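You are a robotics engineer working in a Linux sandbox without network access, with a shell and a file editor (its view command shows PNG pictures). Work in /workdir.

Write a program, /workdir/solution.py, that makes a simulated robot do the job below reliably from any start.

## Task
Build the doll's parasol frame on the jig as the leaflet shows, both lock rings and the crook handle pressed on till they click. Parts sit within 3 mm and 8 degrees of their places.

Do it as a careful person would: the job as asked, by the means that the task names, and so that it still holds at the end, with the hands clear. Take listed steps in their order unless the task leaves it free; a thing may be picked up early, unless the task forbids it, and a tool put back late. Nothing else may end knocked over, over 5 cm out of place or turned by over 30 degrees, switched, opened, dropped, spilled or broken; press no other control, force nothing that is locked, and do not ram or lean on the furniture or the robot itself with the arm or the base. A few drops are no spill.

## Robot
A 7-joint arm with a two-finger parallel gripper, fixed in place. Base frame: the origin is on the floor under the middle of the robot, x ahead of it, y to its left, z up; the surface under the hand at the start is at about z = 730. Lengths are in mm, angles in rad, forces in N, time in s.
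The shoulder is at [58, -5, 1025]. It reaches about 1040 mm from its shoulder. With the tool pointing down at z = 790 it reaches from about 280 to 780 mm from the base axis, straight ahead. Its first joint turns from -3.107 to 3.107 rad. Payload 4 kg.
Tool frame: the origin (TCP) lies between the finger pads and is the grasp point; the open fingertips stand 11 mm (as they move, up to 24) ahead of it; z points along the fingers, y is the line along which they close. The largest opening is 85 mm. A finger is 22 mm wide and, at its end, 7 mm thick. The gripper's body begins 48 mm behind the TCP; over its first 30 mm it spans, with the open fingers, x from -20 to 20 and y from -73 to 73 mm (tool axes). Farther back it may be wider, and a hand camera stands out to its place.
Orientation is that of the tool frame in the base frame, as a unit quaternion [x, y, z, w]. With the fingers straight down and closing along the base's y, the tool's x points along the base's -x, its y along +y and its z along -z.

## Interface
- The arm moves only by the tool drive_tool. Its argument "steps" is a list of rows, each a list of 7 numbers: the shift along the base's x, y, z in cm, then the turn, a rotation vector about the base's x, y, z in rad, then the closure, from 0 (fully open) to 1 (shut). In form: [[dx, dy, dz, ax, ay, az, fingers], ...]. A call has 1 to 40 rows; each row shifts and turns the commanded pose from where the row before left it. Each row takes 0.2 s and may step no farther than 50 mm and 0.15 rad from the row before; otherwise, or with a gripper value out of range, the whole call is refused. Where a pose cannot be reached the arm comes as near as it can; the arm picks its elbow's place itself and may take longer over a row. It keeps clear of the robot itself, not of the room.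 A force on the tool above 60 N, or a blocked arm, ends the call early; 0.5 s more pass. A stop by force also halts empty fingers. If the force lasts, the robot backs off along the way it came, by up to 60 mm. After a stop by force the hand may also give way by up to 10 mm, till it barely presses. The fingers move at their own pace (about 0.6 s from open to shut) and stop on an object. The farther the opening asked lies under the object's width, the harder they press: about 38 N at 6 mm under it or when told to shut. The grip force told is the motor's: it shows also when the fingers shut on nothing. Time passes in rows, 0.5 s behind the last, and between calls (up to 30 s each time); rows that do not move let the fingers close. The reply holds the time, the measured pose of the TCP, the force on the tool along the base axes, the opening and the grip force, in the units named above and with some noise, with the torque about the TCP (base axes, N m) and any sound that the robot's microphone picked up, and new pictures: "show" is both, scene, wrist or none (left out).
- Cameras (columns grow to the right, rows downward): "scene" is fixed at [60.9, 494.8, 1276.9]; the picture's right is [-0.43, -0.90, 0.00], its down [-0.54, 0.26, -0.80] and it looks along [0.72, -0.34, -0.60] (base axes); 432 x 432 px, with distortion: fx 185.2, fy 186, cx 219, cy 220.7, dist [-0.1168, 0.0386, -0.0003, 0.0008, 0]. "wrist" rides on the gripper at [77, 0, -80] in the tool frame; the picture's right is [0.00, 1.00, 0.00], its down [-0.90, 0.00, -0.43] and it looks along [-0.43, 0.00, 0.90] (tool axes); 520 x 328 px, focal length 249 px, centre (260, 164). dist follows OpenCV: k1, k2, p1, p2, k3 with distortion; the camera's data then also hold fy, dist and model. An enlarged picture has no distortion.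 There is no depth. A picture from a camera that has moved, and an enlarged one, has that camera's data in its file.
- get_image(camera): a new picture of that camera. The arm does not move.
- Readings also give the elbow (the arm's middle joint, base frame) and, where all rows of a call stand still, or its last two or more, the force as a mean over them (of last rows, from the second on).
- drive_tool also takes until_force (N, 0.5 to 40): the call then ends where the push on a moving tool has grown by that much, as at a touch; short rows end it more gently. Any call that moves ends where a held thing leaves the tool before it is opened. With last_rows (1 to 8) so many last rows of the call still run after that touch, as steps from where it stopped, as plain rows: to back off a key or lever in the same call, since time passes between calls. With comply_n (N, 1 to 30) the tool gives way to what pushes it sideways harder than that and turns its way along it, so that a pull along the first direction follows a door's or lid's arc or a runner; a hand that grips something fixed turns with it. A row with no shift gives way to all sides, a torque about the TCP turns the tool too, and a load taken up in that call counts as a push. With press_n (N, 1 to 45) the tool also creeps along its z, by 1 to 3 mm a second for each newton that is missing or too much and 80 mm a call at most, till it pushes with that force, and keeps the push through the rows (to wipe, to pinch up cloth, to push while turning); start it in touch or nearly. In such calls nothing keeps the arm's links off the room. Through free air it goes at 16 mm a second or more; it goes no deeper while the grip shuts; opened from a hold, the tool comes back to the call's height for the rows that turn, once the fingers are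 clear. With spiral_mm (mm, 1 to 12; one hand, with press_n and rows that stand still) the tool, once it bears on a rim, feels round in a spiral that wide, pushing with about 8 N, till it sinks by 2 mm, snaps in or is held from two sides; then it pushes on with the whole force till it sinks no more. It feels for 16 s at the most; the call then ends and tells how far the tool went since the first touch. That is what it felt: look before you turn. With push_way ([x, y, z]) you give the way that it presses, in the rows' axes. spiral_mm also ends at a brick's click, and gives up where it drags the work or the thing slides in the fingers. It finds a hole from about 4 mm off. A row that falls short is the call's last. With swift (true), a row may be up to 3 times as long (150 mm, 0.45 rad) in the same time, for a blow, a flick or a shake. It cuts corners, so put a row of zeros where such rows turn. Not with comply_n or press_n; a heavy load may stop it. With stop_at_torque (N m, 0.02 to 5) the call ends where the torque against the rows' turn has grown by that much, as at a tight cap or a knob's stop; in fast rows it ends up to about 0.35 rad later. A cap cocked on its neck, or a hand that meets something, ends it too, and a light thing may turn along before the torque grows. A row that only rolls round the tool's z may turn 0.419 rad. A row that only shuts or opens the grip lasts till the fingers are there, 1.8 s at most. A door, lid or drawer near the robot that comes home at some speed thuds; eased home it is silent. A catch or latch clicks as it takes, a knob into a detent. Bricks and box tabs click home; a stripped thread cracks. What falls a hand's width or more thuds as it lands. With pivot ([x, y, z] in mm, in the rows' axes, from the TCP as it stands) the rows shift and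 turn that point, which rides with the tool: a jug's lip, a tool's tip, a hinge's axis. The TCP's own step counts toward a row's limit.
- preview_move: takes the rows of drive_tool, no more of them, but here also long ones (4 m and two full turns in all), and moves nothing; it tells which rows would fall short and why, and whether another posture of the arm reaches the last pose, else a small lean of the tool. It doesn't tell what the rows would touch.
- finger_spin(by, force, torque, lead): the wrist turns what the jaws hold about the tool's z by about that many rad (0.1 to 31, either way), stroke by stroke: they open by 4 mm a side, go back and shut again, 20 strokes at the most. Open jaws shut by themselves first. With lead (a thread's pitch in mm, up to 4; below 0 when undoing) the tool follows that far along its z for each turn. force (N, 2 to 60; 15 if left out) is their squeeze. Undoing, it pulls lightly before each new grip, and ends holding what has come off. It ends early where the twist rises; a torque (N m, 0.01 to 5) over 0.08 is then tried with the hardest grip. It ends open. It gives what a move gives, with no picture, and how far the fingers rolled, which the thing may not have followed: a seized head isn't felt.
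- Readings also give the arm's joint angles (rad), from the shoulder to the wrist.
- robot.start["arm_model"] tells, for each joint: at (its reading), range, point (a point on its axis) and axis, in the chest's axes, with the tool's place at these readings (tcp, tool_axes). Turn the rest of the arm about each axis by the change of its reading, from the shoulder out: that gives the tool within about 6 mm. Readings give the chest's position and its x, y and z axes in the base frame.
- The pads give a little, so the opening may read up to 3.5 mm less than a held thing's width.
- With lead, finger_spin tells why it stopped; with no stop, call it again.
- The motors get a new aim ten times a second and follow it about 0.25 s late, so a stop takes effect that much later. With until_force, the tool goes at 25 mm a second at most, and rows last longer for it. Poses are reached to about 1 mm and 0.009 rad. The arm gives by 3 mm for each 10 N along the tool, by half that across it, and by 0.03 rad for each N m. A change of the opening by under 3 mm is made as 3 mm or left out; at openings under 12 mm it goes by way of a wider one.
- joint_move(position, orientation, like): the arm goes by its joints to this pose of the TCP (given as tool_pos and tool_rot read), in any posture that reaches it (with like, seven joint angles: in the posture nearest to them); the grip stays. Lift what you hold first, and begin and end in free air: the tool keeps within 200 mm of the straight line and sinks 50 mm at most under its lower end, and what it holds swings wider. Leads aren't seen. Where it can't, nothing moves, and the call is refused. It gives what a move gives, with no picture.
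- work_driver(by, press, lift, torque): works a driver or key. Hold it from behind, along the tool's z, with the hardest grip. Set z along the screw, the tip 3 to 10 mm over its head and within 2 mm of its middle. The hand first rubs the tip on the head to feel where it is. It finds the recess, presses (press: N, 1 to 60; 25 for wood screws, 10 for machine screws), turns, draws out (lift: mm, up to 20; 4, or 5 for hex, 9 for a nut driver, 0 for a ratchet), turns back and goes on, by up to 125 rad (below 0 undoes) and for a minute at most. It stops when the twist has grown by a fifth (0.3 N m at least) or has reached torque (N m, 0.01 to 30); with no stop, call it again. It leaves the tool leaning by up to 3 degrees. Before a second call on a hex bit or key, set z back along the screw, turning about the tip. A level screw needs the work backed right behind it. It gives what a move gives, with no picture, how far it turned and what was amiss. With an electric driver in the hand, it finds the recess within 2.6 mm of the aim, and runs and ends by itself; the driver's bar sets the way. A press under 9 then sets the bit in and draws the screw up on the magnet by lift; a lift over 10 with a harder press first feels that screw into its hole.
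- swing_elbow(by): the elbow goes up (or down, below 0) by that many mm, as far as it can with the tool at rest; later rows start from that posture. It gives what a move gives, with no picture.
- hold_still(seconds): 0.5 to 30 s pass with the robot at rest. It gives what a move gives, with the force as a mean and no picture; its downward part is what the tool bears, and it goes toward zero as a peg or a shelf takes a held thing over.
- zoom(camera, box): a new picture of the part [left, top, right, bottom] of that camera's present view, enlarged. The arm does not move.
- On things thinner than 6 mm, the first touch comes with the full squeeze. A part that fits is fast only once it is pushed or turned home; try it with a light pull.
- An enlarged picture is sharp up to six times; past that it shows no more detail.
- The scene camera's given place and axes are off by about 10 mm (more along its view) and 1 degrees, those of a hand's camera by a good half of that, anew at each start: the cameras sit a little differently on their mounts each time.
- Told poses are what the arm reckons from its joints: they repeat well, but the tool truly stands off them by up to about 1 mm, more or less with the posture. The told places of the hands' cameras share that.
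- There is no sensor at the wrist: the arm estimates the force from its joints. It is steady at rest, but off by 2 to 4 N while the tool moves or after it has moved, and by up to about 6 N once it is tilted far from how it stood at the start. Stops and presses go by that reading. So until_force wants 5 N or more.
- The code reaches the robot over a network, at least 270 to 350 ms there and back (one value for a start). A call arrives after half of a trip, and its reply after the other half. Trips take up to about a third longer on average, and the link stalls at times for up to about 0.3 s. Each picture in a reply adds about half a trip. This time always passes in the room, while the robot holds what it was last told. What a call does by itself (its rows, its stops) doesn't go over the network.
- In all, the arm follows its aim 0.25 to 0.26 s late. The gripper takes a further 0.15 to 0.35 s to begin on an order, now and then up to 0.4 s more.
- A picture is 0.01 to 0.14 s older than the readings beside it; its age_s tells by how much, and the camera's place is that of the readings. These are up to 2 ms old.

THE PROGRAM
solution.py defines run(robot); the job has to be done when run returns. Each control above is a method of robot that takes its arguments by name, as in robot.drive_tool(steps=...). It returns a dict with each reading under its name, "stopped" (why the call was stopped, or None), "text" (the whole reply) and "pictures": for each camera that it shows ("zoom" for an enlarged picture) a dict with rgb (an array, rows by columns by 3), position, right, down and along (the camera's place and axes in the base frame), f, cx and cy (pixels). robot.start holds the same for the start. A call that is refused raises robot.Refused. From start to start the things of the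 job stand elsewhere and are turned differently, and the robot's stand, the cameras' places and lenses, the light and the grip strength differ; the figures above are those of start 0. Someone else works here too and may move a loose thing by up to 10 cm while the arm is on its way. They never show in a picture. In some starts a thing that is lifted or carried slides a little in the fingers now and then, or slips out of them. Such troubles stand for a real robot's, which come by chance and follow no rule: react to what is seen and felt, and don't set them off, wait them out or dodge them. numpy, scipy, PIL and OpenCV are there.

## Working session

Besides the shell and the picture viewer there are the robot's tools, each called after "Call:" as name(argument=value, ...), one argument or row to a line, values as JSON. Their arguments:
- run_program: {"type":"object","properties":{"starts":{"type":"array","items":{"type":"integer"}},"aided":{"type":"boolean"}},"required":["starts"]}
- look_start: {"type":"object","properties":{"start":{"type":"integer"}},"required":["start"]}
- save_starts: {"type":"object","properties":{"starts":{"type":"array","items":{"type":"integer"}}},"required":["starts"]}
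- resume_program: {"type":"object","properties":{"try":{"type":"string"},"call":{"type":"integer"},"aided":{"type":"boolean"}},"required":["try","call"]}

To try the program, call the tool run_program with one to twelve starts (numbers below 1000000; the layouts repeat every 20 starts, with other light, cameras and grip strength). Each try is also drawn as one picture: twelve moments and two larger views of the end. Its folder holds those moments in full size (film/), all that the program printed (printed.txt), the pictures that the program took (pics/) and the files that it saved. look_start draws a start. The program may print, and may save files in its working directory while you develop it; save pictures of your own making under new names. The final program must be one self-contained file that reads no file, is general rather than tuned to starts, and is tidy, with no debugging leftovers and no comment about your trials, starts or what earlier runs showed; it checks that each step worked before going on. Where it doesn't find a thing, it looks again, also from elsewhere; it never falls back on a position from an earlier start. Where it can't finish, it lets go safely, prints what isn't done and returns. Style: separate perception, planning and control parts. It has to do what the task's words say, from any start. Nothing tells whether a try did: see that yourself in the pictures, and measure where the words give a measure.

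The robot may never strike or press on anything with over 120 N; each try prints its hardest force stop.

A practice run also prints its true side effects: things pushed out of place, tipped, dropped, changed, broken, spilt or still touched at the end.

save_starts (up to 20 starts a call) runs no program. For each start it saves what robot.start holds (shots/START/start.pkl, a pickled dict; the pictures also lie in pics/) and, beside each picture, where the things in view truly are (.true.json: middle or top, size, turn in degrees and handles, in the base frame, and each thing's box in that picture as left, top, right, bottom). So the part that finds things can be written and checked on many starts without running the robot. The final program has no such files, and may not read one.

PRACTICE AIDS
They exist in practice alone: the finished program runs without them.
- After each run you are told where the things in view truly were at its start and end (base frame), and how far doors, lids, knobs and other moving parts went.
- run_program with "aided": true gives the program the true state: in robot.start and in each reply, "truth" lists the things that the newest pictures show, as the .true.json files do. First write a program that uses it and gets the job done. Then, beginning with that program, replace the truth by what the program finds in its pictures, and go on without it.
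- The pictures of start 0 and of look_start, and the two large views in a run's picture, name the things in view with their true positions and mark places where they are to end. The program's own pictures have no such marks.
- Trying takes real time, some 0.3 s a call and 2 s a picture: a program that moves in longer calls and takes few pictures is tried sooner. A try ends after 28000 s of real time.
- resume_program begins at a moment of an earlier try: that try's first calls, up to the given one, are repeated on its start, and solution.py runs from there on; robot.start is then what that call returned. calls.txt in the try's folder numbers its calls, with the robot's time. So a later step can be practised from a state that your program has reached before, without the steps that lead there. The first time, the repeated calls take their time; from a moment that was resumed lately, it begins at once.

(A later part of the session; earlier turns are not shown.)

View /workdir/runs/032_start108/film.png

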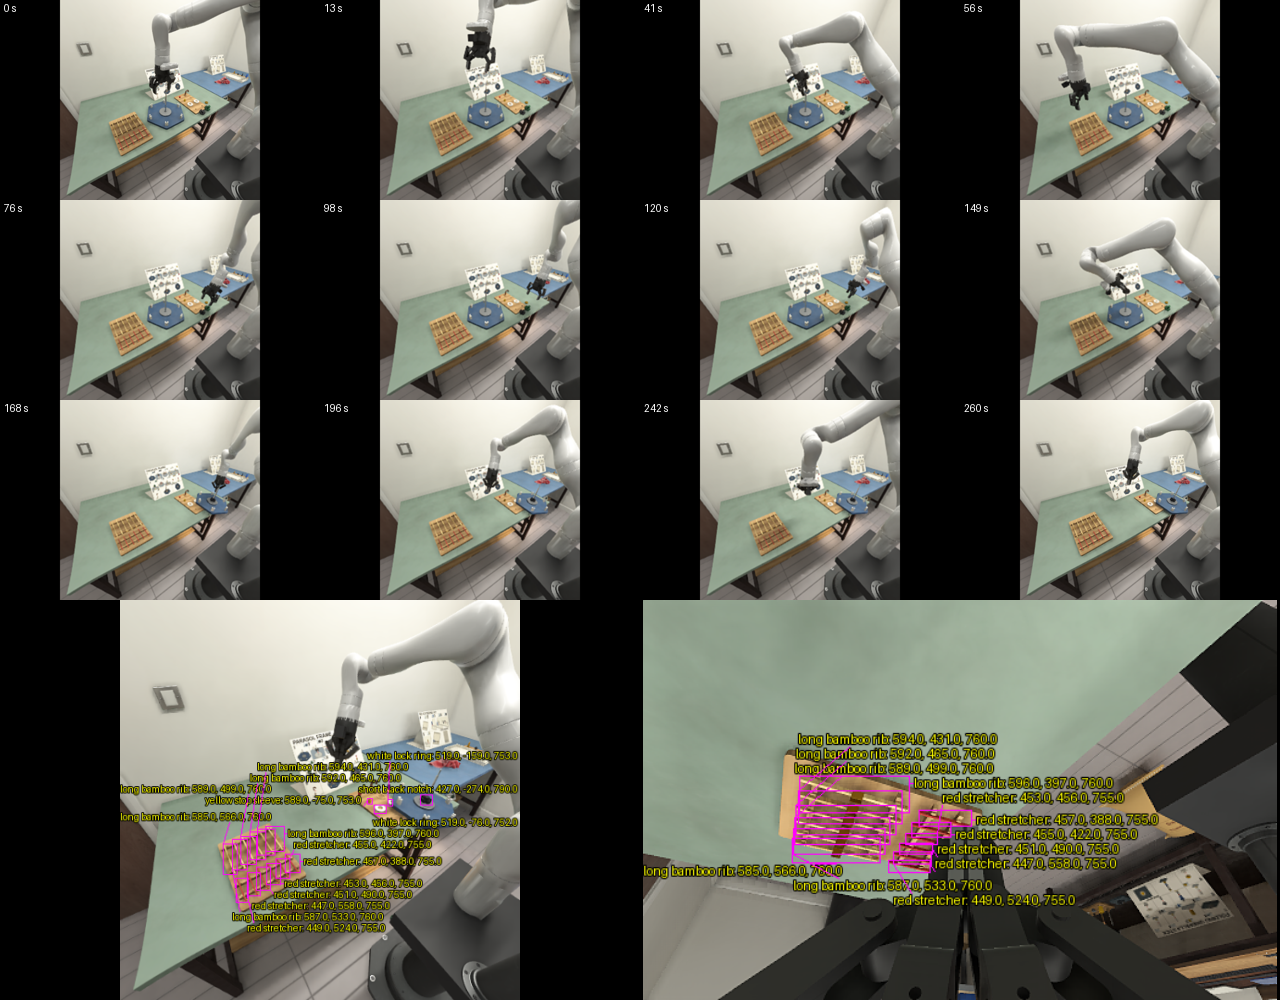

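```bash
cd /workdir && cat dev/chk.py; for r in 114 106; do echo == $r; awk '/advance ========== 19/{f=1} f' runs/032_start$r/log.txt | grep -v "^  pic\|review" | cut -c1-200 | head -90; done
```

```text
"""end-state check from the aided truth of the last pictures + summary of setbacks"""
import sys,glob,pickle,re,numpy as np,collections
EXP={'notch':776,'sleeve':799,'runner':832,'cup':896.5,'collar':908.5,'handle':948}
for run in sorted(sum([glob.glob('/workdir/runs/%s*'%a) for a in sys.argv[1:]],[])):
    F=sorted(glob.glob(run+'/v*.pkl')); log=open(run+'/log.txt').read()
    seen={}; bad=[]
    Ts=[pickle.load(open(f,'rb'))['truth'] or [] for f in F[-14:]]
    notch=[t for T in Ts for t in T if t['name'].endswith('notch')]
    if notch:
        c=np.array(notch[-1]['centre'][:2]); yaw=notch[-1]['yaw']
        for T in Ts:
            for t in T:
                k=t['name'].split()[-1]; d=np.array(t['centre'][:2])-c; z=t['centre'][2]; r=np.hypot(*d); b=np.degrees(np.arctan2(d[1],d[0]))
                if k in('rib','stretcher'):
                    slot=round((b-yaw)/60)%6; R,Z,TL=(88.3,778,0) if k=='rib' else (51,801,28)
                    off=np.hypot(r-R,np.radians((b-yaw+30)%60-30)*r); ang=abs((t['yaw']-b+180)%360-180); tl=min(abs(t['tilt']-TL),abs(180-t['tilt']-TL) if k!='rib' else 999)
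                    if r<130: seen[k,slot]=(max(off,abs(z-Z)),max(ang,tl))
                elif k=='ring':
                    if r<30: seen[k,z>800]=(max(r,abs(z-(828.6 if z>800 else 782.6))),min(t['tilt'],180-t['tilt']))
                elif k in EXP:
                    a=t['tilt'] if k not in('sleeve','collar') else min(t['tilt'],180-t['tilt'])
                    if k=='handle': a=max(a,abs((t['yaw']-yaw+30)%60-30)); r=abs(r-18)
                    seen[k,0]=(max(r,abs(z-EXP[k])),a)
    worst=max(seen.items(),key=lambda kv:max(kv[1][0]/3,kv[1][1]/8)) if seen else None
    P=[l[6:] for l in log.split('\n') if l.startswith('PRINT')]
    S=collections.Counter('slip' if 'held thing' in p else p.replace('Setback: ','')[:50] for p in P[:-1])
    t=re.findall(r'#\d+ ([\d.]+)s',log)[-1]
    print(run.split('/')[-1],'%d/20'%len(seen),worst and '%s %.1fmm %.0fdeg'%(worst[0][0],*worst[1]),'snaps',log.count("heard: snap\n"),t,P[-1][:20],dict(S) or '')
== 114
>> advance ========== 19 crook handle
>> take crook handle at [ 603. -164.  774.] up [-0.06  0.    1.  ] w 13.0 at [ 4.  0. 58.] z [ 0. -0. -1.] cost -0.3 waycost 0.6
  #342 809.0s drive_tool23 up0  pos [ 601.9 -152.8  837.4] F [-0.7  0.   0.6] w 25.2  
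fit98 take crookhandle True d [-0.1  -0.52 -1.57 -0.43  0.   -0.16] | 0.88
  #344 810.7s drive_tool2 up-1  pos [ 601.7 -152.   835.9] F [-0.7 -0.8  0.4] w 25.2  
  #345 813.4s drive_tool9 up-5 {'until_force': 8.0} pos [ 602.3 -151.2  798. ] F [-0.4  0.2 -0.1] w 25.2  
  #346 814.8s drive_tool1 up0  pos [ 602.3 -151.2  798.3] F [-0.7  0.2  0.2] w 13.2  
  #347 817.1s drive_tool6 up38  pos [ 602.3 -152.4  836.5] F [-0.1  1.1 -1.5] w 0.0 stopped in row 6: the held thing left the tool 
!! take: the arm stopped on its way: stopped in row 6: the held thing left the tool; the commanded pose is now the measured one
PRINT Setback: the arm stopped on its way: stopped in row 6: the held thing left the tool; the commanded pose is now the measured one
>> recover 
>> forget crook handle [-14.  -0.  25.]
  #348 819.0s drive_tool5 up30  pos [ 602.4 -152.5  866.8] F [-0.7 -1.  -0.9] w 0.0  
  #349 821.2s drive_tool6 up76  pos [ 605.8 -158.2  942.4] F [ 0.3  0.5 -0.4] w 0.0  
  #351 825.5s drive_tool14 up-0  pos [ 583.6 -154.   940.7] F [-0.1  0.7 -0.4] w 0.0  
  #353 834.5s drive_tool37 up0  pos [ 591.  -182.7  940.6] F [0.2 0.9 0.7] w 0.0  
>> identify crook handle [[653.0, -141.0, 734.0]]
  #355 837.6s drive_tool5 up-9  pos [ 661.7 -131.6  860.8] F [0.4 1.4 1.6] w 0.0  
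  #357 846.7s drive_tool37 up0  pos [ 646.5 -134.7  860.7] F [-0.2 -0.1 -0.2] w 0.0  
fit99 locate crook handle FOUND mid [ 642.32 -150.01  752.8 ] up [ 0.6  -0.68 -0.42] cpu 7.4 | 0.90/0.65/0* 0.90/0.65/0 0.88/0.64/0 0.74/0.46/67 0.74/0.51/13 0.71/0.40/66
  #359 858.9s drive_tool16 up19  pos [ 650.1 -147.3  879.8] F [ 0.5 -1.5 -0.1] w 0.0  
fit100 polish crook handle FOUND mid [ 642.28 -149.89  752.71] up [ 0.62 -0.68 -0.4 ] moved 1 cpu 1.5 | 0.96/0.67 rival 0.81/3 0.63/7
>> advance ========== 19 crook handle
>> take crook handle at [ 642. -150.  753.] up [ 0.62 -0.68 -0.4 ] w 13.0 at [ 15. -15.   5.] z [-0.66  0.66  0.34] cost 4.0 waycost 0.4
  #361 864.9s drive_tool13 up-2  pos [ 643.3 -127.9  809.8] F [ 1.2  0.2 -0.9] w 24.8  
fit101 take crookhandle True d [ 1.17 -1.11 -1.8  -0.95 -1.19  0.19] | 0.99
  #363 866.8s drive_tool2 up2  pos [ 642.1 -126.6  812.3] F [-0.1  1.1 -1. ] w 24.8  
  #364 869.4s drive_tool9 up-5 {'until_force': 8.0} pos [ 644.7 -125.8  773.8] F [-0.7  0.7 -0.1] w 24.8  
  #365 871.0s drive_tool1 up0  pos [ 644.8 -125.7  774. ] F [-0.5  0.5  0.2] w 13.6  
  #366 873.1s drive_tool6 up38  pos [ 644.7 -126.3  812.7] F [-1.7 -0.4 -0.6] w 13.6  
>> set_down 
  #367 878.9s drive_tool21 up-1  pos [ 425.  -392.3  787.7] F [ 1.3  0.3 -0.7] w 13.6  
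  best follow_in_hand crookhandle 0.71 d [ 0.07  0.6  -0.53  0.52  0.77  2.16] | 0.69 0.69 0.70 0.71 0.68
fit102 sight crookhandle 0.70 d [ 0.09  0.58 -0.56  0.36  0.61  1.68] jig 0.00 d [0. 0. 0. 0. 0. 0.]
    in hand off grip [ 0.09  0.58 -0.56  0.36  0.61  1.68]
  #369 881.0s drive_tool2 up0  pos [ 424.4 -392.1  788. ] F [-0.3  0.1  1.1] w 13.6  
  #370 883.8s drive_tool10 up-5 {'until_force': 8.0} pos [ 424.7 -392.   761.3] F [0.1 0.5 1.8] w 13.6  
<< lower ended -0.5 False
>> release at [ 432. -391.  740.] up [ 0.77 -0.64  0.  ] tool z [-0.23  0.26 -0.94]
  #371 885.0s drive_tool2 up2  pos [ 424.5 -392.   762.1] F [ 0.8  0.5 -0.7] w 13.6  
  #372 886.5s drive_tool1 up0  pos [ 424.6 -392.1  762.4] F [ 0.8  0.4 -0.5] w 25.2  
  #373 888.3s drive_tool5 up38  pos [ 422.7 -396.7  800. ] F [0.3 0.3 0.7] w 25.2  
>> forget crook handle [ 410. -365.  754.]
>> identify crook handle [[410.0, -365.0, 754.0]]
  #374 890.8s drive_tool6 up81  pos [ 396.6 -365.6  881.5] F [ 0.4  0.  -0.4] w 25.2  
  #376 895.4s drive_tool14 up0  pos [ 409.1 -356.4  881. ] F [-0.9 -0.6  1.8] w 25.2  
fit103 locate crook handle FOUND mid [ 417.18 -356.9   736.78] up [ 0.01 -1.    0.  ] cpu 13.6 | 0.91/0.72/0 0.91/0.72/0* 0.90/0.72/0 0.90/0.72/0 0.90/0.72/0 0.79/0.54/12
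  #378 917.6s drive_tool35 up-0  pos [ 405.3 -359.5  864.7] F [-1.7 -0.4 -0.7] w 25.2  
fit104 polish crook handle FOUND mid [ 417.54 -356.74  736.69] up [-0.01 -1.   -0.02] moved 1 cpu 1.3 | 0.90/0.70 rival 0.79/4 0.76/5
>> take crook handle at [ 418. -357.  737.] up [-0.01 -1.   -0.02] w 13.0 at [ -0. -21.  26.] z [ 0.    0.79 -0.62] cost 2.0 waycost 0.6
  #380 925.0s drive_tool20 up-1  pos [ 411.2 -373.6  796.1] F [-0.5  2.5  0.2] w 25.2  
fit105 take crookhandle True d [-0.76  0.95  0.46 -1.69  0.41  0.08] | 0.81
  #382 926.8s drive_tool2 up-1  pos [ 409.7 -374.9  794.6] F [-1.   0.3  0.2] w 25.2  
  #383 929.4s drive_tool9 up-5 {'until_force': 8.0} pos [ 410.7 -374.6  756.3] F [-2.1  0.7  0.3] w 25.2  
  #384 930.9s drive_tool1 up0  pos [ 410.8 -374.5  756.5] F [-2.1  0.8  0.4] w 13.6  
  #385 932.9s drive_tool6 up38  pos [ 410.2 -374.7  794.7] F [-1.1  1.8 -1. ] w 13.6  
  #386 939.1s drive_tool32 up182  pos [462.4  31.8 930.8] F [-1.9  0.  -0.5] w 0.0 stopped in row 24: the held thing left the tool heard: thud
!! put: the arm stopped on its way: stopped in row 24: the held thing left the tool; the commanded pose is now the measured one
PRINT Setback: the arm stopped on its way: stopped in row 24: the held thing left the tool; the commanded pose is now the measured one
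>> recover 
>> forget crook handle [-18. -18.  12.]
  #387 940.9s drive_tool5 up30  pos [461.9  30.9 960.9] F [-0.8  0.4 -0.7] w 0.0  
>> track_jig 
  #388 943.9s swing_elbow {'by': 300} pos [462.3  31.8 961.2] F [-1.3  0.9 -0.6] w 0.0  out of reach, approached as far as the arm can: row 1
  #389 946.3s drive_tool7 up25  pos [479.2 254.1 986.1] F [ 0.  -0.3 -0.7] w 0.0  
  #391 953.2s drive_tool25 up0  pos [524.1  87.4 986.6] F [-0.4  0.6  0.3] w 0.0  
fit106 track_jig jig 0.80 d [ 0.64  0.17  0.    0.    0.   -0.13]
fit107 track_jig jig 0.79 d [0. 0. 0. 0. 0. 0.]
  #393 957.7s drive_tool12 up-2  pos [467.7   3.7 942.4] F [ 0.8  0.1 -0.5] w 0.0  
  #395 962.1s drive_tool14 up-0  pos [459.3 -16.2 941.1] F [ 0.3  0.7 -1.2] w 0.0  
  #397 968.8s drive_tool25 up-0  pos [459.5  23.9 941.1] F [ 1.3 -0.5 -1.9] w 0.0  
>> identify crook handle [[466.0, 7.0, 741.0]]
  #399 973.3s drive_tool14 up-2  pos [452.8   6.1 868. ] F [-0.3  0.5 -0.5] w 0.0  
  #401 977.6s drive_tool14 up0  pos [465.1  16.1 868. ] F [-0.6 -0.3 -1.1] w 0.0  
fit108 locate crook handle FOUND mid [455.08  -7.52 741.62] up [-0.09  0.98 -0.2 ] cpu 6.1 | 0.80/0.66/0* 0.78/0.59/4 0.71/0.49/22 0.69/0.40/63 0.67/0.41/15 0.67/0.49/8
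  #403 990.4s drive_tool25 up1  pos [453.1 -16.5 867.5] F [-0.3  1.5  0.8] w 0.0  
fit109 polish crook handle FOUND mid [455.3   -6.97 742.15] up [-0.09  0.97 -0.22] moved 1 cpu 1.0 | 0.88/0.69 rival 0.75/4 0.69/6
>> advance ========== 19 crook handle
>> take crook handle at [455.  -7. 742.] up [-0.09  0.97 -0.22] w 13.0 at [ 0. 21.  5.] z [-0.   -0.94  0.34] cost 4.0 waycost 0.5
  #405 994.3s drive_tool5 up-7  pos [472.6 -24.7 808.1] F [ 0.5 -0.1  0. ] w 24.8  
fit110 take crookhandle True d [-0.06 -1.18  0.1  -0.23 -0.35  1.14] | 0.82
  #407 996.1s drive_tool2 up-0  pos [475.3 -23.6 807.5] F [ 0.9  0.1 -0.8] w 24.8  
  #408 998.7s drive_tool9 up-5 {'until_force': 8.0} pos [476.4 -22.5 769.9] F [-0.2  0.8  1.1] w 24.8  
  #409 1000.1s drive_tool1 up0  pos [476.5 -22.6 770. ] F [-0.3  0.9  1.3] w 13.2  
  #410 1002.1s drive_tool6 up38  pos [476.5 -23.  807.9] F [0.8 1.7 0.3] w 13.2  
>> set_down 
  #411 1007.2s drive_tool16 up-1  pos [ 441.4 -363.9  783.7] F [ 0.1 -0.9  1. ] w 13.2  
  best follow_in_hand crookhandle 0.64 d [-0.27  2.16 -3.66  1.9   0.05  5.46] | 0.56 0.64 0.55 0.54 0.64
fit111 sight crookhandle 0.64 d [ 0.01  0.01 -0.01  0.01 -0.    0.09] jig 0.00 d [0. 0. 0. 0. 0. 0.]
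    in hand off grip [ 0.01  0.01 -0.01  0.01 -0.    0.09]
== 106
>> advance ========== 19 crook handle
>> take crook handle at [ 702. -215.  774.] up [-0.06  0.    1.  ] w 13.0 at [ 4.  0. 58.] z [ 0. -0. -1.] cost 0.0 waycost 0.5
  #345 815.7s drive_tool17 up0  pos [ 702.5 -202.9  837.8] F [ 1.  -0.2  2.9] w 25.2  
fit89 take crookhandle True d [-0.27 -0.51 -1.44  0.33  0.35 -0.46] | 1.11
  #347 817.4s drive_tool2 up-1  pos [ 701.6 -202.6  836.9] F [ 1.8 -1.2  0.9] w 25.2  
  #348 820.1s drive_tool9 up-5 {'until_force': 8.0} pos [ 701.8 -203.1  798.7] F [ 0.4 -0.6  2.5] w 25.2  
  #349 821.7s drive_tool1 up0  pos [ 701.9 -203.2  799.1] F [ 0.3 -0.5  2.6] w 13.2  
  #350 823.7s drive_tool6 up38  pos [ 701.8 -202.9  836.9] F [ 0.1 -1.3  1.7] w 13.2  
  #351 828.1s drive_tool17 up171  pos [ 602.4  116.2 1008. ] F [ 2.3 -1.2  1.6] w 13.2  
  best follow_in_hand crookhandle 0.80 d [  8.45  -0.02  -2.83  -0.01 -10.53   0.24] | 0.79 0.80 0.77 0.77 0.79
fit90 sight crookhandle 0.80 d [ 0.12 -0.34  0.41 -0.14  0.03  0.44] jig 0.71 d [-0.54 -1.14  0.45  0.    0.    0.  ]
    in hand off grip [ 0.12 -0.34  0.41 -0.14  0.03  0.44]
  #353 830.5s drive_tool3 up2  pos [ 603.   112.8 1010.1] F [0.8 0.  2.5] w 13.2  
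  best follow_in_hand crookhandle 0.74 d [ 0.83 -0.17 -1.19  0.16 -2.99  0.27] | 0.74 0.73 0.74 0.68 0.74
fit91 sight crookhandle 0.73 d [-0.16  0.12  0.77  0.36  0.42  0.27] jig 0.86 d [-0.59 -0.83  0.49  0.    0.    0.  ]
    in hand off grip [-0.16  0.12  0.77  0.36  0.42  0.27]
  #355 832.4s drive_tool2 up0  pos [ 602.4  114.  1010.5] F [ 0.5 -2.3  1.1] w 13.2  
  #356 835.6s drive_tool15 up-5 {'until_force': 8.0} pos [602.2 114.  986.7] F [ 1.7 -1.8  2.5] w 13.2 stopped in row 12: the force on the tool changed by as much as was asked 
<< lower ended 12.6 False
  #357 837.2s drive_tool4 up23  pos [ 601.3  114.6 1010.6] F [-0.5  0.1  1.7] w 13.2  
>> track_jig 
  #358 839.3s drive_tool5 up-3  pos [579.5  36.6 986.4] F [-0.1  0.2  1.7] w 13.2  
  #360 848.4s drive_tool37 up-0  pos [518.8 143.1 986.2] F [ 2.2 -0.9  2.4] w 13.2  
fit92 track_jig jig 0.80 d [-0.55 -0.36  0.    0.    0.   -0.12]
fit93 track_jig jig 0.81 d [0. 0. 0. 0. 0. 0.]
  #362 857.3s drive_tool35 up24  pos [ 602.7  112.5 1009.7] F [1.8 0.2 2.9] w 13.2  
  best follow_in_hand crookhandle 0.75 d [ 2.7  -0.38 -1.33 -0.01 -4.64  0.27] | 0.73 0.75 0.75 0.74 0.74
fit94 sight crookhandle 0.75 d [ 0.02 -0.03  0.81  0.26  0.47  0.24] jig 0.87 d [-0.48 -0.68  0.6   0.    0.    0.  ]
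    in hand off grip [ 0.02 -0.03  0.81  0.26  0.47  0.24]
  #364 859.4s drive_tool2 up0  pos [ 602.1  115.2 1009.4] F [-1.4 -1.4  2. ] w 13.2  
  #365 862.5s drive_tool15 up-5 {'until_force': 8.0} pos [601.3 116.5 978.7] F [3.  4.  1.4] w 13.2 stopped in row 11: the force on the tool changed by as much as was asked 
<< lower ended 4.5 False
  #366 864.3s drive_tool5 up31  pos [ 601.9  113.6 1011.3] F [ 1.2 -1.3  2.3] w 13.2  
  #367 865.8s drive_tool2 up-0  pos [ 602.5  112.4 1010.6] F [-0.7 -1.6  1.1] w 13.2  
  best follow_in_hand crookhandle 0.77 d [-5.13 -0.05  2.62  0.27  6.9   0.21] | 0.73 0.72 0.75 0.74 0.77
fit95 sight crookhandle 0.74 d [-0.09  0.04  0.63  0.35  0.57  0.28] jig 0.82 d [-0.37 -0.77  0.86  0.    0.    0.  ]
    in hand off grip [-0.09  0.04  0.63  0.35  0.57  0.28]
  #369 868.0s drive_tool2 up0  pos [ 601.5  112.6 1010.8] F [ 0.  -0.4  1.6] w 13.2  
  #370 871.1s drive_tool15 up-5 {'until_force': 8.0} pos [601.8 112.3 986.8] F [ 0.  -0.7  4.1] w 13.2 stopped in row 12: the force on the tool changed by as much as was asked 
<< lower ended 12.2 False
  #371 872.7s drive_tool4 up24  pos [ 601.7  112.9 1010.9] F [1.4 0.2 2.3] w 13.2  
  #372 874.1s drive_tool2 up-0  pos [ 601.9  113.9 1009.5] F [ 1.4 -0.5  1.4] w 13.2  
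  best follow_in_hand crookhandle 0.75 d [ 0.92 -0.29 -1.3   0.09 -2.67  0.17] | 0.74 0.74 0.74 0.73 0.75
fit96 sight crookhandle 0.75 d [-0.03 -0.05  0.56  0.25  0.47  0.22] jig 0.85 d [-0.52 -0.5   0.58  0.    0.    0.  ]
    in hand off grip [-0.03 -0.05  0.56  0.25  0.47  0.22]
  #374 876.2s drive_tool2 up0  pos [ 603.2  114.4 1009.5] F [1.3 1.2 2.4] w 13.2  
  #375 880.1s drive_tool15 up-5 {'until_force': 8.0} pos [602.5 116.9 973.6] F [2.4 4.4 3. ] w 13.2  
<< lower ended -0.8 False
  #376 883.4s drive_tool12 up1 {'until_force': 27} pos [603.2 117.2 969.8] F [-1.1  2.3 22.3] w 13.2  
  #377 885.2s drive_tool5 up18  pos [602.7 116.6 973.3] F [ 2.   3.  -0.4] w 13.2  
  #378 888.9s drive_tool14 up-1 {'until_force': 34} pos [603.5 117.6 969.2] F [-1.2  2.  23.3] w 13.2  
  #379 890.9s drive_tool6 up21  pos [601.9 116.3 973.5] F [1.  3.3 1. ] w 13.2  
  #380 895.1s drive_tool17 up-1 {'until_force': 40} pos [603.  119.3 956.6] F [ 0.6  4.9 12.2] w 13.2  
  #381 897.1s drive_tool6 up25  pos [602.8 113.7 974.6] F [ 0.2 -1.1  1. ] w 13.2  
<< press ended 0.0 False
  #382 899.1s drive_tool6 up36  pos [ 602.9  114.5 1010.6] F [ 1.3 -1.1  1.7] w 13.2  
  #383 900.6s drive_tool2 up-0  pos [ 602.6  113.6 1010.4] F [ 1.7 -1.3  2.8] w 13.2  
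  best follow_in_hand crookhandle 0.76 d [-8.45 -0.37  2.97  0.1  10.75  0.22] | 0.75 0.75 0.76 0.74 0.75
fit97 sight crookhandle 0.71 d [-0.47 -0.04 -0.51  0.29  0.46  0.18] jig 0.86 d [-0.09 -0.69  0.46  0.    0.    0.  ]
    in hand off grip [-0.47 -0.04 -0.51  0.29  0.46  0.18]
  #385 902.6s drive_tool2 up0  pos [ 601.2  113.  1010.3] F [0.7 0.9 2.4] w 13.2  
  #386 906.2s drive_tool14 up-5 {'until_force': 8.0} pos [600.9 113.8 973.9] F [ 0.2 -0.1  2.1] w 13.2  
<< lower ended -1.4 False
  #387 909.4s drive_tool12 up1 {'until_force': 27} pos [600.7 117.  960.5] F [1.  5.7 7. ] w 13.2  
  #388 911.2s drive_tool5 up18  pos [600.7 112.8 975.8] F [ 0.8 -1.4  1.4] w 13.2  
  #389 914.8s drive_tool14 up-1 {'until_force': 34} pos [600.8 117.  958.7] F [2.1 4.2 7.9] w 13.2  
  #390 916.9s drive_tool6 up21  pos [601.3 113.1 975.3] F [ 0.4 -1.1  0.5] w 13.2  
  #391 921.1s drive_tool17 up-1 {'until_force': 40} pos [600.6 117.7 957.1] F [-1.6  4.1 13.6] w 13.2  
  #392 923.2s drive_tool6 up25  pos [601. 113. 976.] F [ 1.9 -0.4  1.1] w 13.2  
<< press ended 0.0 False
  #393 925.2s drive_tool6 up36  pos [ 600.8  113.5 1011.9] F [ 0.6 -0.5  1.2] w 13.2  
>> set_down 
>> let_go 
  #394 930.8s drive_tool22 up-3  pos [ 500.7 -340.   848. ] F [ 1.6 -1.2  1.8] w 13.2  
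  #395 935.3s drive_tool23 up-4 {'until_force': 8.0} pos [ 500.7 -339.4  787. ] F [1.9 0.1 2.9] w 13.2 stopped in row 18: the force on the tool changed by as much as was asked 
  #396 936.7s drive_tool1 up0  pos [ 500.7 -339.4  787. ] F [2.  0.1 2.9] w 28.8  
>> forget crook handle [16.  0. 26.]
  #397 938.6s drive_tool5 up38  pos [ 501.2 -339.7  824.9] F [-0.1 -0.3  3. ] w 28.8  
!! set_down: the crook handle had no good place to rest
PRINT Setback: the crook handle had no good place to rest
>> recover 
  #398 940.5s drive_tool5 up30  pos [ 501.  -339.4  855.4] F [ 2.8 -2.5  3.4] w 28.8  
  #399 942.8s drive_tool6 up87  pos [ 478.  -335.4  941.9] F [-1.3  0.   2.3] w 28.8  
  #401 947.2s drive_tool14 up-0  pos [ 475.9 -356.7  941.1] F [0.8 0.4 2.2] w 28.8  
  #403 951.5s drive_tool14 up0  pos [ 503.2 -349.4  941.5] F [ 0.4 -1.2  2.1] w 28.8  
>> identify crook handle [[476.0, -336.0, 748.0]]
  #405 954.5s drive_tool6 up-6  pos [ 463.7 -336.8  874.3] F [ 1.1 -1.   2.1] w 28.8  
  #407 959.0s drive_tool14 up0  pos [ 476.2 -326.6  874. ] F [ 1.9 -0.5  2.7] w 28.8  
fit98 locate crook handle FOUND mid [ 472.02 -339.04  745.44] up [-0.7   0.01  0.72] cpu 8.5 | 1.05/0.83/0* 1.05/0.83/0 1.04/0.83/0 1.04/0.82/0 0.70/0.51/54 0.67/0.43/53
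  #409 976.4s drive_tool37 up-0  pos [ 462.3 -337.1  871.5] F [-0.3 -1.1  1.2] w 28.8  
```

```bash
cd /workdir && awk '/fit111 sight/{f=1} f' runs/032_start114/log.txt | grep -v "^  pic\|review" | cut -c1-200 | head -90; sed -n '/^def follow_up/,$p' src/30_finding.py; grep -n "CROOK\|crook" src/*.py | cut -c1-170; python3 dev/vs.py 3 0.8 runs/032_start106/f090*_sight* runs/032_start106/f091*_sight* runs/032_start106/f094*_sight* runs/032_start106/f095*_sight* runs/032_start106/f096*_sight* runs/032_start106/f097*_sight*
```

```text
fit111 sight crookhandle 0.64 d [ 0.01  0.01 -0.01  0.01 -0.    0.09] jig 0.00 d [0. 0. 0. 0. 0. 0.]
    in hand off grip [ 0.01  0.01 -0.01  0.01 -0.    0.09]
  #413 1009.5s drive_tool3 up0  pos [ 439.  -364.2  783.2] F [-0.2  0.1 -0.2] w 13.2  
  #414 1012.2s drive_tool9 up-5 {'until_force': 8.0} pos [ 438.8 -364.2  759.4] F [-0.5  0.1  0.5] w 13.2 stopped in row 9: the force on the tool changed by as much as was asked 
<< lower ended 3.5 False
>> release at [ 447. -366.  736.] up [0. 1. 0.] tool z [-0.28  0.26 -0.92]
  #415 1013.4s drive_tool2 up0  pos [ 438.6 -363.8  759.5] F [ 0.   0.8 -0.4] w 13.2  
  #416 1014.9s drive_tool1 up0  pos [ 438.5 -363.9  759.5] F [ 0.   0.8 -0.5] w 25.6  
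  #417 1016.8s drive_tool5 up38  pos [ 436.8 -366.6  796.7] F [ 0.6  1.2 -0.6] w 25.6  
>> forget crook handle [ 410. -365.  736.]
>> identify crook handle [[410.0, -365.0, 736.0]]
  #418 1019.2s drive_tool6 up66  pos [ 397.2 -364.9  863.2] F [ 0.8 -0.4 -1.2] w 25.6  
  #420 1023.8s drive_tool14 up0  pos [ 409.3 -355.9  863.5] F [ 0.4  0.9 -0.6] w 25.6  
fit112 locate crook handle FOUND mid [ 407.93 -364.05  737.1 ] up [-0.02  1.   -0.03] cpu 8.8 | 0.96/0.72/1 0.96/0.72/0 0.96/0.72/1 0.96/0.71/0 0.96/0.71/1 0.96/0.72/0*
  #422 1041.3s drive_tool35 up1  pos [ 399.5 -366.1  862.8] F [-1.4 -0.4  0.2] w 25.6  
fit113 polish crook handle FOUND mid [ 407.92 -364.14  736.82] up [-0.    1.   -0.02] moved 1 cpu 1.4 | 0.93/0.70 rival 0.76/3 0.76/4
>> take crook handle at [ 408. -364.  737.] up [-0.    1.   -0.02] w 13.0 at [-0. 21. 26.] z [ 0.   -0.79 -0.62] cost 2.0 waycost 0.6
  #424 1049.1s drive_tool21 up-1  pos [ 423.3 -352.7  795.7] F [-1.   1.9  0.9] w 25.6  
fit114 take crookhandle True d [ 0.48 -0.84  0.19  1.3  -0.06 -0.03] | 0.81
  #426 1050.9s drive_tool2 up-1  pos [ 421.  -352.4  793.5] F [-1.6  1.7  1.6] w 25.6  
  #427 1053.5s drive_tool9 up-5 {'until_force': 8.0} pos [ 421.2 -352.3  756.2] F [-0.3  1.6 -0.1] w 25.6  
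  #428 1055.0s drive_tool1 up0  pos [ 421.2 -352.3  756.2] F [-0.3  1.6 -0.1] w 13.6  
  #429 1057.0s drive_tool6 up38  pos [ 421.2 -352.3  793.8] F [-1.   0.6 -0.3] w 13.6  
  #430 1063.5s drive_tool25 up182  pos [491.1 188.6 976.5] F [-1.4  0.3 -0.4] w 13.6  
  best follow_in_hand crookhandle 0.76 d [ 0.01 -4.4   0.66 -4.99 -0.37  1.6 ] | 0.77 0.76 0.76 0.76 0.76
fit115 sight crookhandle 0.74 d [-0.1  -0.88  0.58  0.42 -0.33  8.75] jig 0.70 d [0.29 0.08 0.26 0.   0.   0.  ]
    in hand off grip [-0.1  -0.88  0.58  0.42 -0.33  8.75]
  #432 1066.6s swing_elbow {'by': 300} pos [491.3 188.3 976.5] F [-1.3  1.1 -1.1] w 13.6  out of reach, approached as far as the arm can: row 1
  #433 1068.2s drive_tool3 up-0  pos [493.7 191.  974.8] F [-1.4 -0.5 -0.1] w 13.6  
  best follow_in_hand crookhandle 0.75 d [-0.13 -4.32  0.75 -5.22 -0.2  -0.12] | 0.75 0.75 0.75 0.38 0.75
fit116 sight crookhandle 0.77 d [-0.08 -0.73  0.66  0.06 -0.28  2.29] jig 0.56 d [0.23 0.09 0.06 0.   0.   0.  ]
    in hand off grip [-0.08 -0.73  0.66  0.06 -0.28  2.29]
  #435 1070.7s drive_tool3 up0  pos [492.2 189.8 975.2] F [-1.4  0.2 -0.8] w 13.6  
  best follow_in_hand crookhandle 0.76 d [-0.08 -4.83  0.72 -5.43 -0.17  1.72] | 0.76 0.74 0.75 0.51 0.75
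fit117 sight crookhandle 0.74 d [-0.05 -0.51  0.71  0.14 -0.27  1.33] jig 0.64 d [0.26 0.11 0.25 0.   0.   0.  ]
    in hand off grip [-0.05 -0.51  0.71  0.14 -0.27  1.33]
  #437 1072.7s drive_tool2 up0  pos [490.4 188.8 976.4] F [-2.8  0.1 -1.2] w 13.6  
  #438 1075.7s drive_tool16 up-5 {'until_force': 8.0} pos [490.5 189.  954.4] F [-0.4  0.1 -0.5] w 13.6 stopped in row 11: the force on the tool changed by as much as was asked 
<< lower ended 15.1 False
  #439 1077.4s drive_tool4 up21  pos [492.  188.5 975.7] F [-0.6  0.7 -1.2] w 13.6  
>> track_jig 
  #440 1080.0s drive_tool6 up11  pos [480.7 253.4 986. ] F [-1.  -0.1  0.3] w 13.6  
  #442 1086.9s drive_tool25 up-0  pos [524.9  87.2 986.5] F [ 1.2  1.  -1.2] w 13.6  
fit118 track_jig jig 0.79 d [ 0.61  0.29  0.    0.    0.   -0.13]
fit119 track_jig jig 0.80 d [0. 0. 0. 0. 0. 0.]
  #444 1090.3s drive_tool6 up-1  pos [512.1 150.9 975.2] F [ 0.6  0.5 -0.6] w 13.6  
  best follow_in_hand crookhandle 0.70 d [-0.25  0.61  0.98  1.14 -0.01  1.57] | 0.68 0.68 0.70 0.70 0.68
fit120 sight crookhandle 0.71 d [-0.24  0.06  1.05  0.11 -0.    1.98] jig 0.62 d [-0.08  0.26 -0.07  0.    0.    0.  ]
    in hand off grip [-0.24  0.06  1.05  0.11 -0.    1.98]
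  #446 1092.4s drive_tool2 up0  pos [511.1 151.6 975.1] F [ 1.3  0.7 -1.6] w 13.6  
  #447 1096.5s drive_tool16 up-5 {'until_force': 8.0} pos [510.8 153.4 940.1] F [0.7 3.9 0.1] w 13.6 stopped in row 16: the force on the tool changed by as much as was asked 
<< lower ended 1.4 False
  #448 1099.8s drive_tool12 up-2 {'until_force': 27} pos [511.4 152.  930.9] F [ 0.   1.6 19. ] w 13.2  
  #449 1101.5s drive_tool5 up18  pos [511.3 151.7 937.6] F [ 1.4  3.6 -2.4] w 13.2  
  #450 1105.2s drive_tool14 up-1 {'until_force': 34} pos [511.6 151.8 930. ] F [-0.7  2.3 24.3] w 13.2  heard: snap
  #451 1107.2s drive_tool6 up21  pos [511.4 150.9 941.9] F [ 0.5 -1.   0.4] w 13.2  heard: pop
<< press ended 1.0 True
>> release at [502. 171. 914.] up [0. 0. 1.] tool z [-0.37  0.7  -0.61]
  #452 1108.3s drive_tool1 up0  pos [511.4 150.7 938.8] F [ 1.2  1.1 -0.9] w 13.2  
  #453 1109.8s drive_tool1 up0  pos [511.5 150.6 938.9] F [ 1.3  1.1 -0.8] w 25.6  
  #454 1111.7s drive_tool5 up38  pos [511.5 149.5 974.6] F [ 3.1 -1.6 -7.3] w 25.6  
fit121 check_place crookhandle worth 0.52 edge 0.39 d [ 1.79 -0.87 -1.18  1.83 -4.34 -4.07]
<< advance cpu 18.8
  #456 1113.9s drive_tool3 up60  pos [ 511.4  150.7 1037. ] F [1.5 0.1 0.1] w 25.6  
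PRINT The frame is built.
def follow_up(part, view, others):
    """Fits a part that may have slid a little on what it lies on. Tells whether the view shows it."""
    slack = sliding_slack(part, part.pose[2, :3], 2, 0.07)
    slides = (0, 5, -5, 10, -10) if isinstance(part.kind, Rod) else (0,)
    trials = [Part(part.shape, part.pose @ shift(slide), slack, kind=part.kind) for slide in slides]
    worths = [judge(trial, [view], [other for other in others if other is not part], 3) for trial in trials]
    best = np.argmax(worths - 0.004 * np.abs(slides))
    part.pose = trials[best].pose
    return worths[best] > part.kind.agreement


def follow_in_hand(part, view, others, width):
    """The pose to which a held part has slid or turned between the pads; its known pose unless another shows clearly better."""
    scale, across = view.scale_at(view.tool[:3, 3]), part.pose[1, :3]
    spin = slack_for(part.kind, (0, 0, 0, 0, 0, 0 if isinstance(part.kind, Rod) else 0.1))
    part.slack = sliding_slack(part, across, 0.5, 0, 0.3) + spin
    loose, pads = sliding_slack(part, across, 4, 0.15) + spin, shift(z=fingertip(width) - 4)

    def slid(moves):
        return [shift(x, 0, z) @ pads @ turn_y(angle) @ inverse(pads) @ part.pose for x, z, angle in moves]

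    near = slid([(0, 0, 0), (4, 0, 0), (-4, 0, 0), (0, 5, 0), (0, -4, 0)]), loose
    if part.kind is STRETCHER:  # The camera looks at its thin side, where only a slide along it shows well.
        near = [part.pose @ shift(x) for x in (0, 4, -4, 8, -8)], part.slack + (1.5, 0, 0, 0, 0, 0)
    far = slid(itertools.product((-8, 0, 8), (0, 5, 10), (-0.35, -0.17, 0, 0.17, 0.35))), loose
    firm, moved = (Body(part.shape, part.pose, part.slack, in_hand=True) for _ in range(2))
    for poses, slack in (near, far):
        if moved.score < 0.45:
            moved.slack = slack
            best_fit([view], moved, poses, others, 2.5 * scale)
    fit([view], [firm], others, 0.8 * scale)
    return moved.pose if moved.score > firm.score + 0.05 else part.pose


def slack_for(kind, slack):
    """Round parts show no turn about their axis."""
    return np.array(slack, float) * [1, 1, 1, 1, 1, kind.turns > 0]


def sliding_slack(part, normal, slide, spin, firm=0.5):
    """The slack of a part that can slide on a plane and turn on it; the plane's normal is in the part's frame."""
    return slack_for(part.kind, np.r_[slide + (firm - slide) * normal ** 2, min(0.012, 0.4 / part.kind.radius) + spin * np.abs(normal)])


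def apart(kind, first, second):
    """How far a part's points must move to get from one pose to the other, or to a twin of it."""
    sizes = np.ptp(kind.shape.corners, axis=0) / 2
    marks = kind.middle + np.vstack([np.diag(sizes), -np.diag(sizes)])
    if not kind.turns:
        marks = kind.middle + kind.radius * np.array([UP, -UP])
    return min(norm(apply(first, marks) - apply(second @ twin, marks)).max() for twin in kind.twins)
src/10_models.py:71:def crook_shape():
src/10_models.py:74:    crook = Shape().turned([(6.5, 0), (6.5, 16.6), (6.5, 41.1)]).bend(sections, 6.4)
src/10_models.py:75:    return crook.loop(apply(sections[-1], circle(6.4)))
src/10_models.py:99:    """Origin under the middle, y from the hubs' pegs to the crook's socket."""
src/10_models.py:232:def crook_grips():
src/10_models.py:361:CROOK = Kind("crook handle", crook_shape(), BROWN, crook_grips(), agreement=0.6)
src/10_models.py:395:                 (COLLAR, shift(-42, 105, 16)), (CROOK, shift(29.8, 105, 12.4) @ turn_y(3.7 * DEG))])
src/45_handling.py:238:    elif kind is CROOK:
src/55_scout.py:7:KIT = {NOTCH: 1, RUNNER: 1, CUP: 1, RING: 2, SLEEVE: 1, COLLAR: 1, CROOK: 1, RIB: 6, STRETCHER: 6}
src/60_job.py:215:    on_stick(CROOK, 184, (200,), gap_above=20, clicks=True, directions=6),
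```

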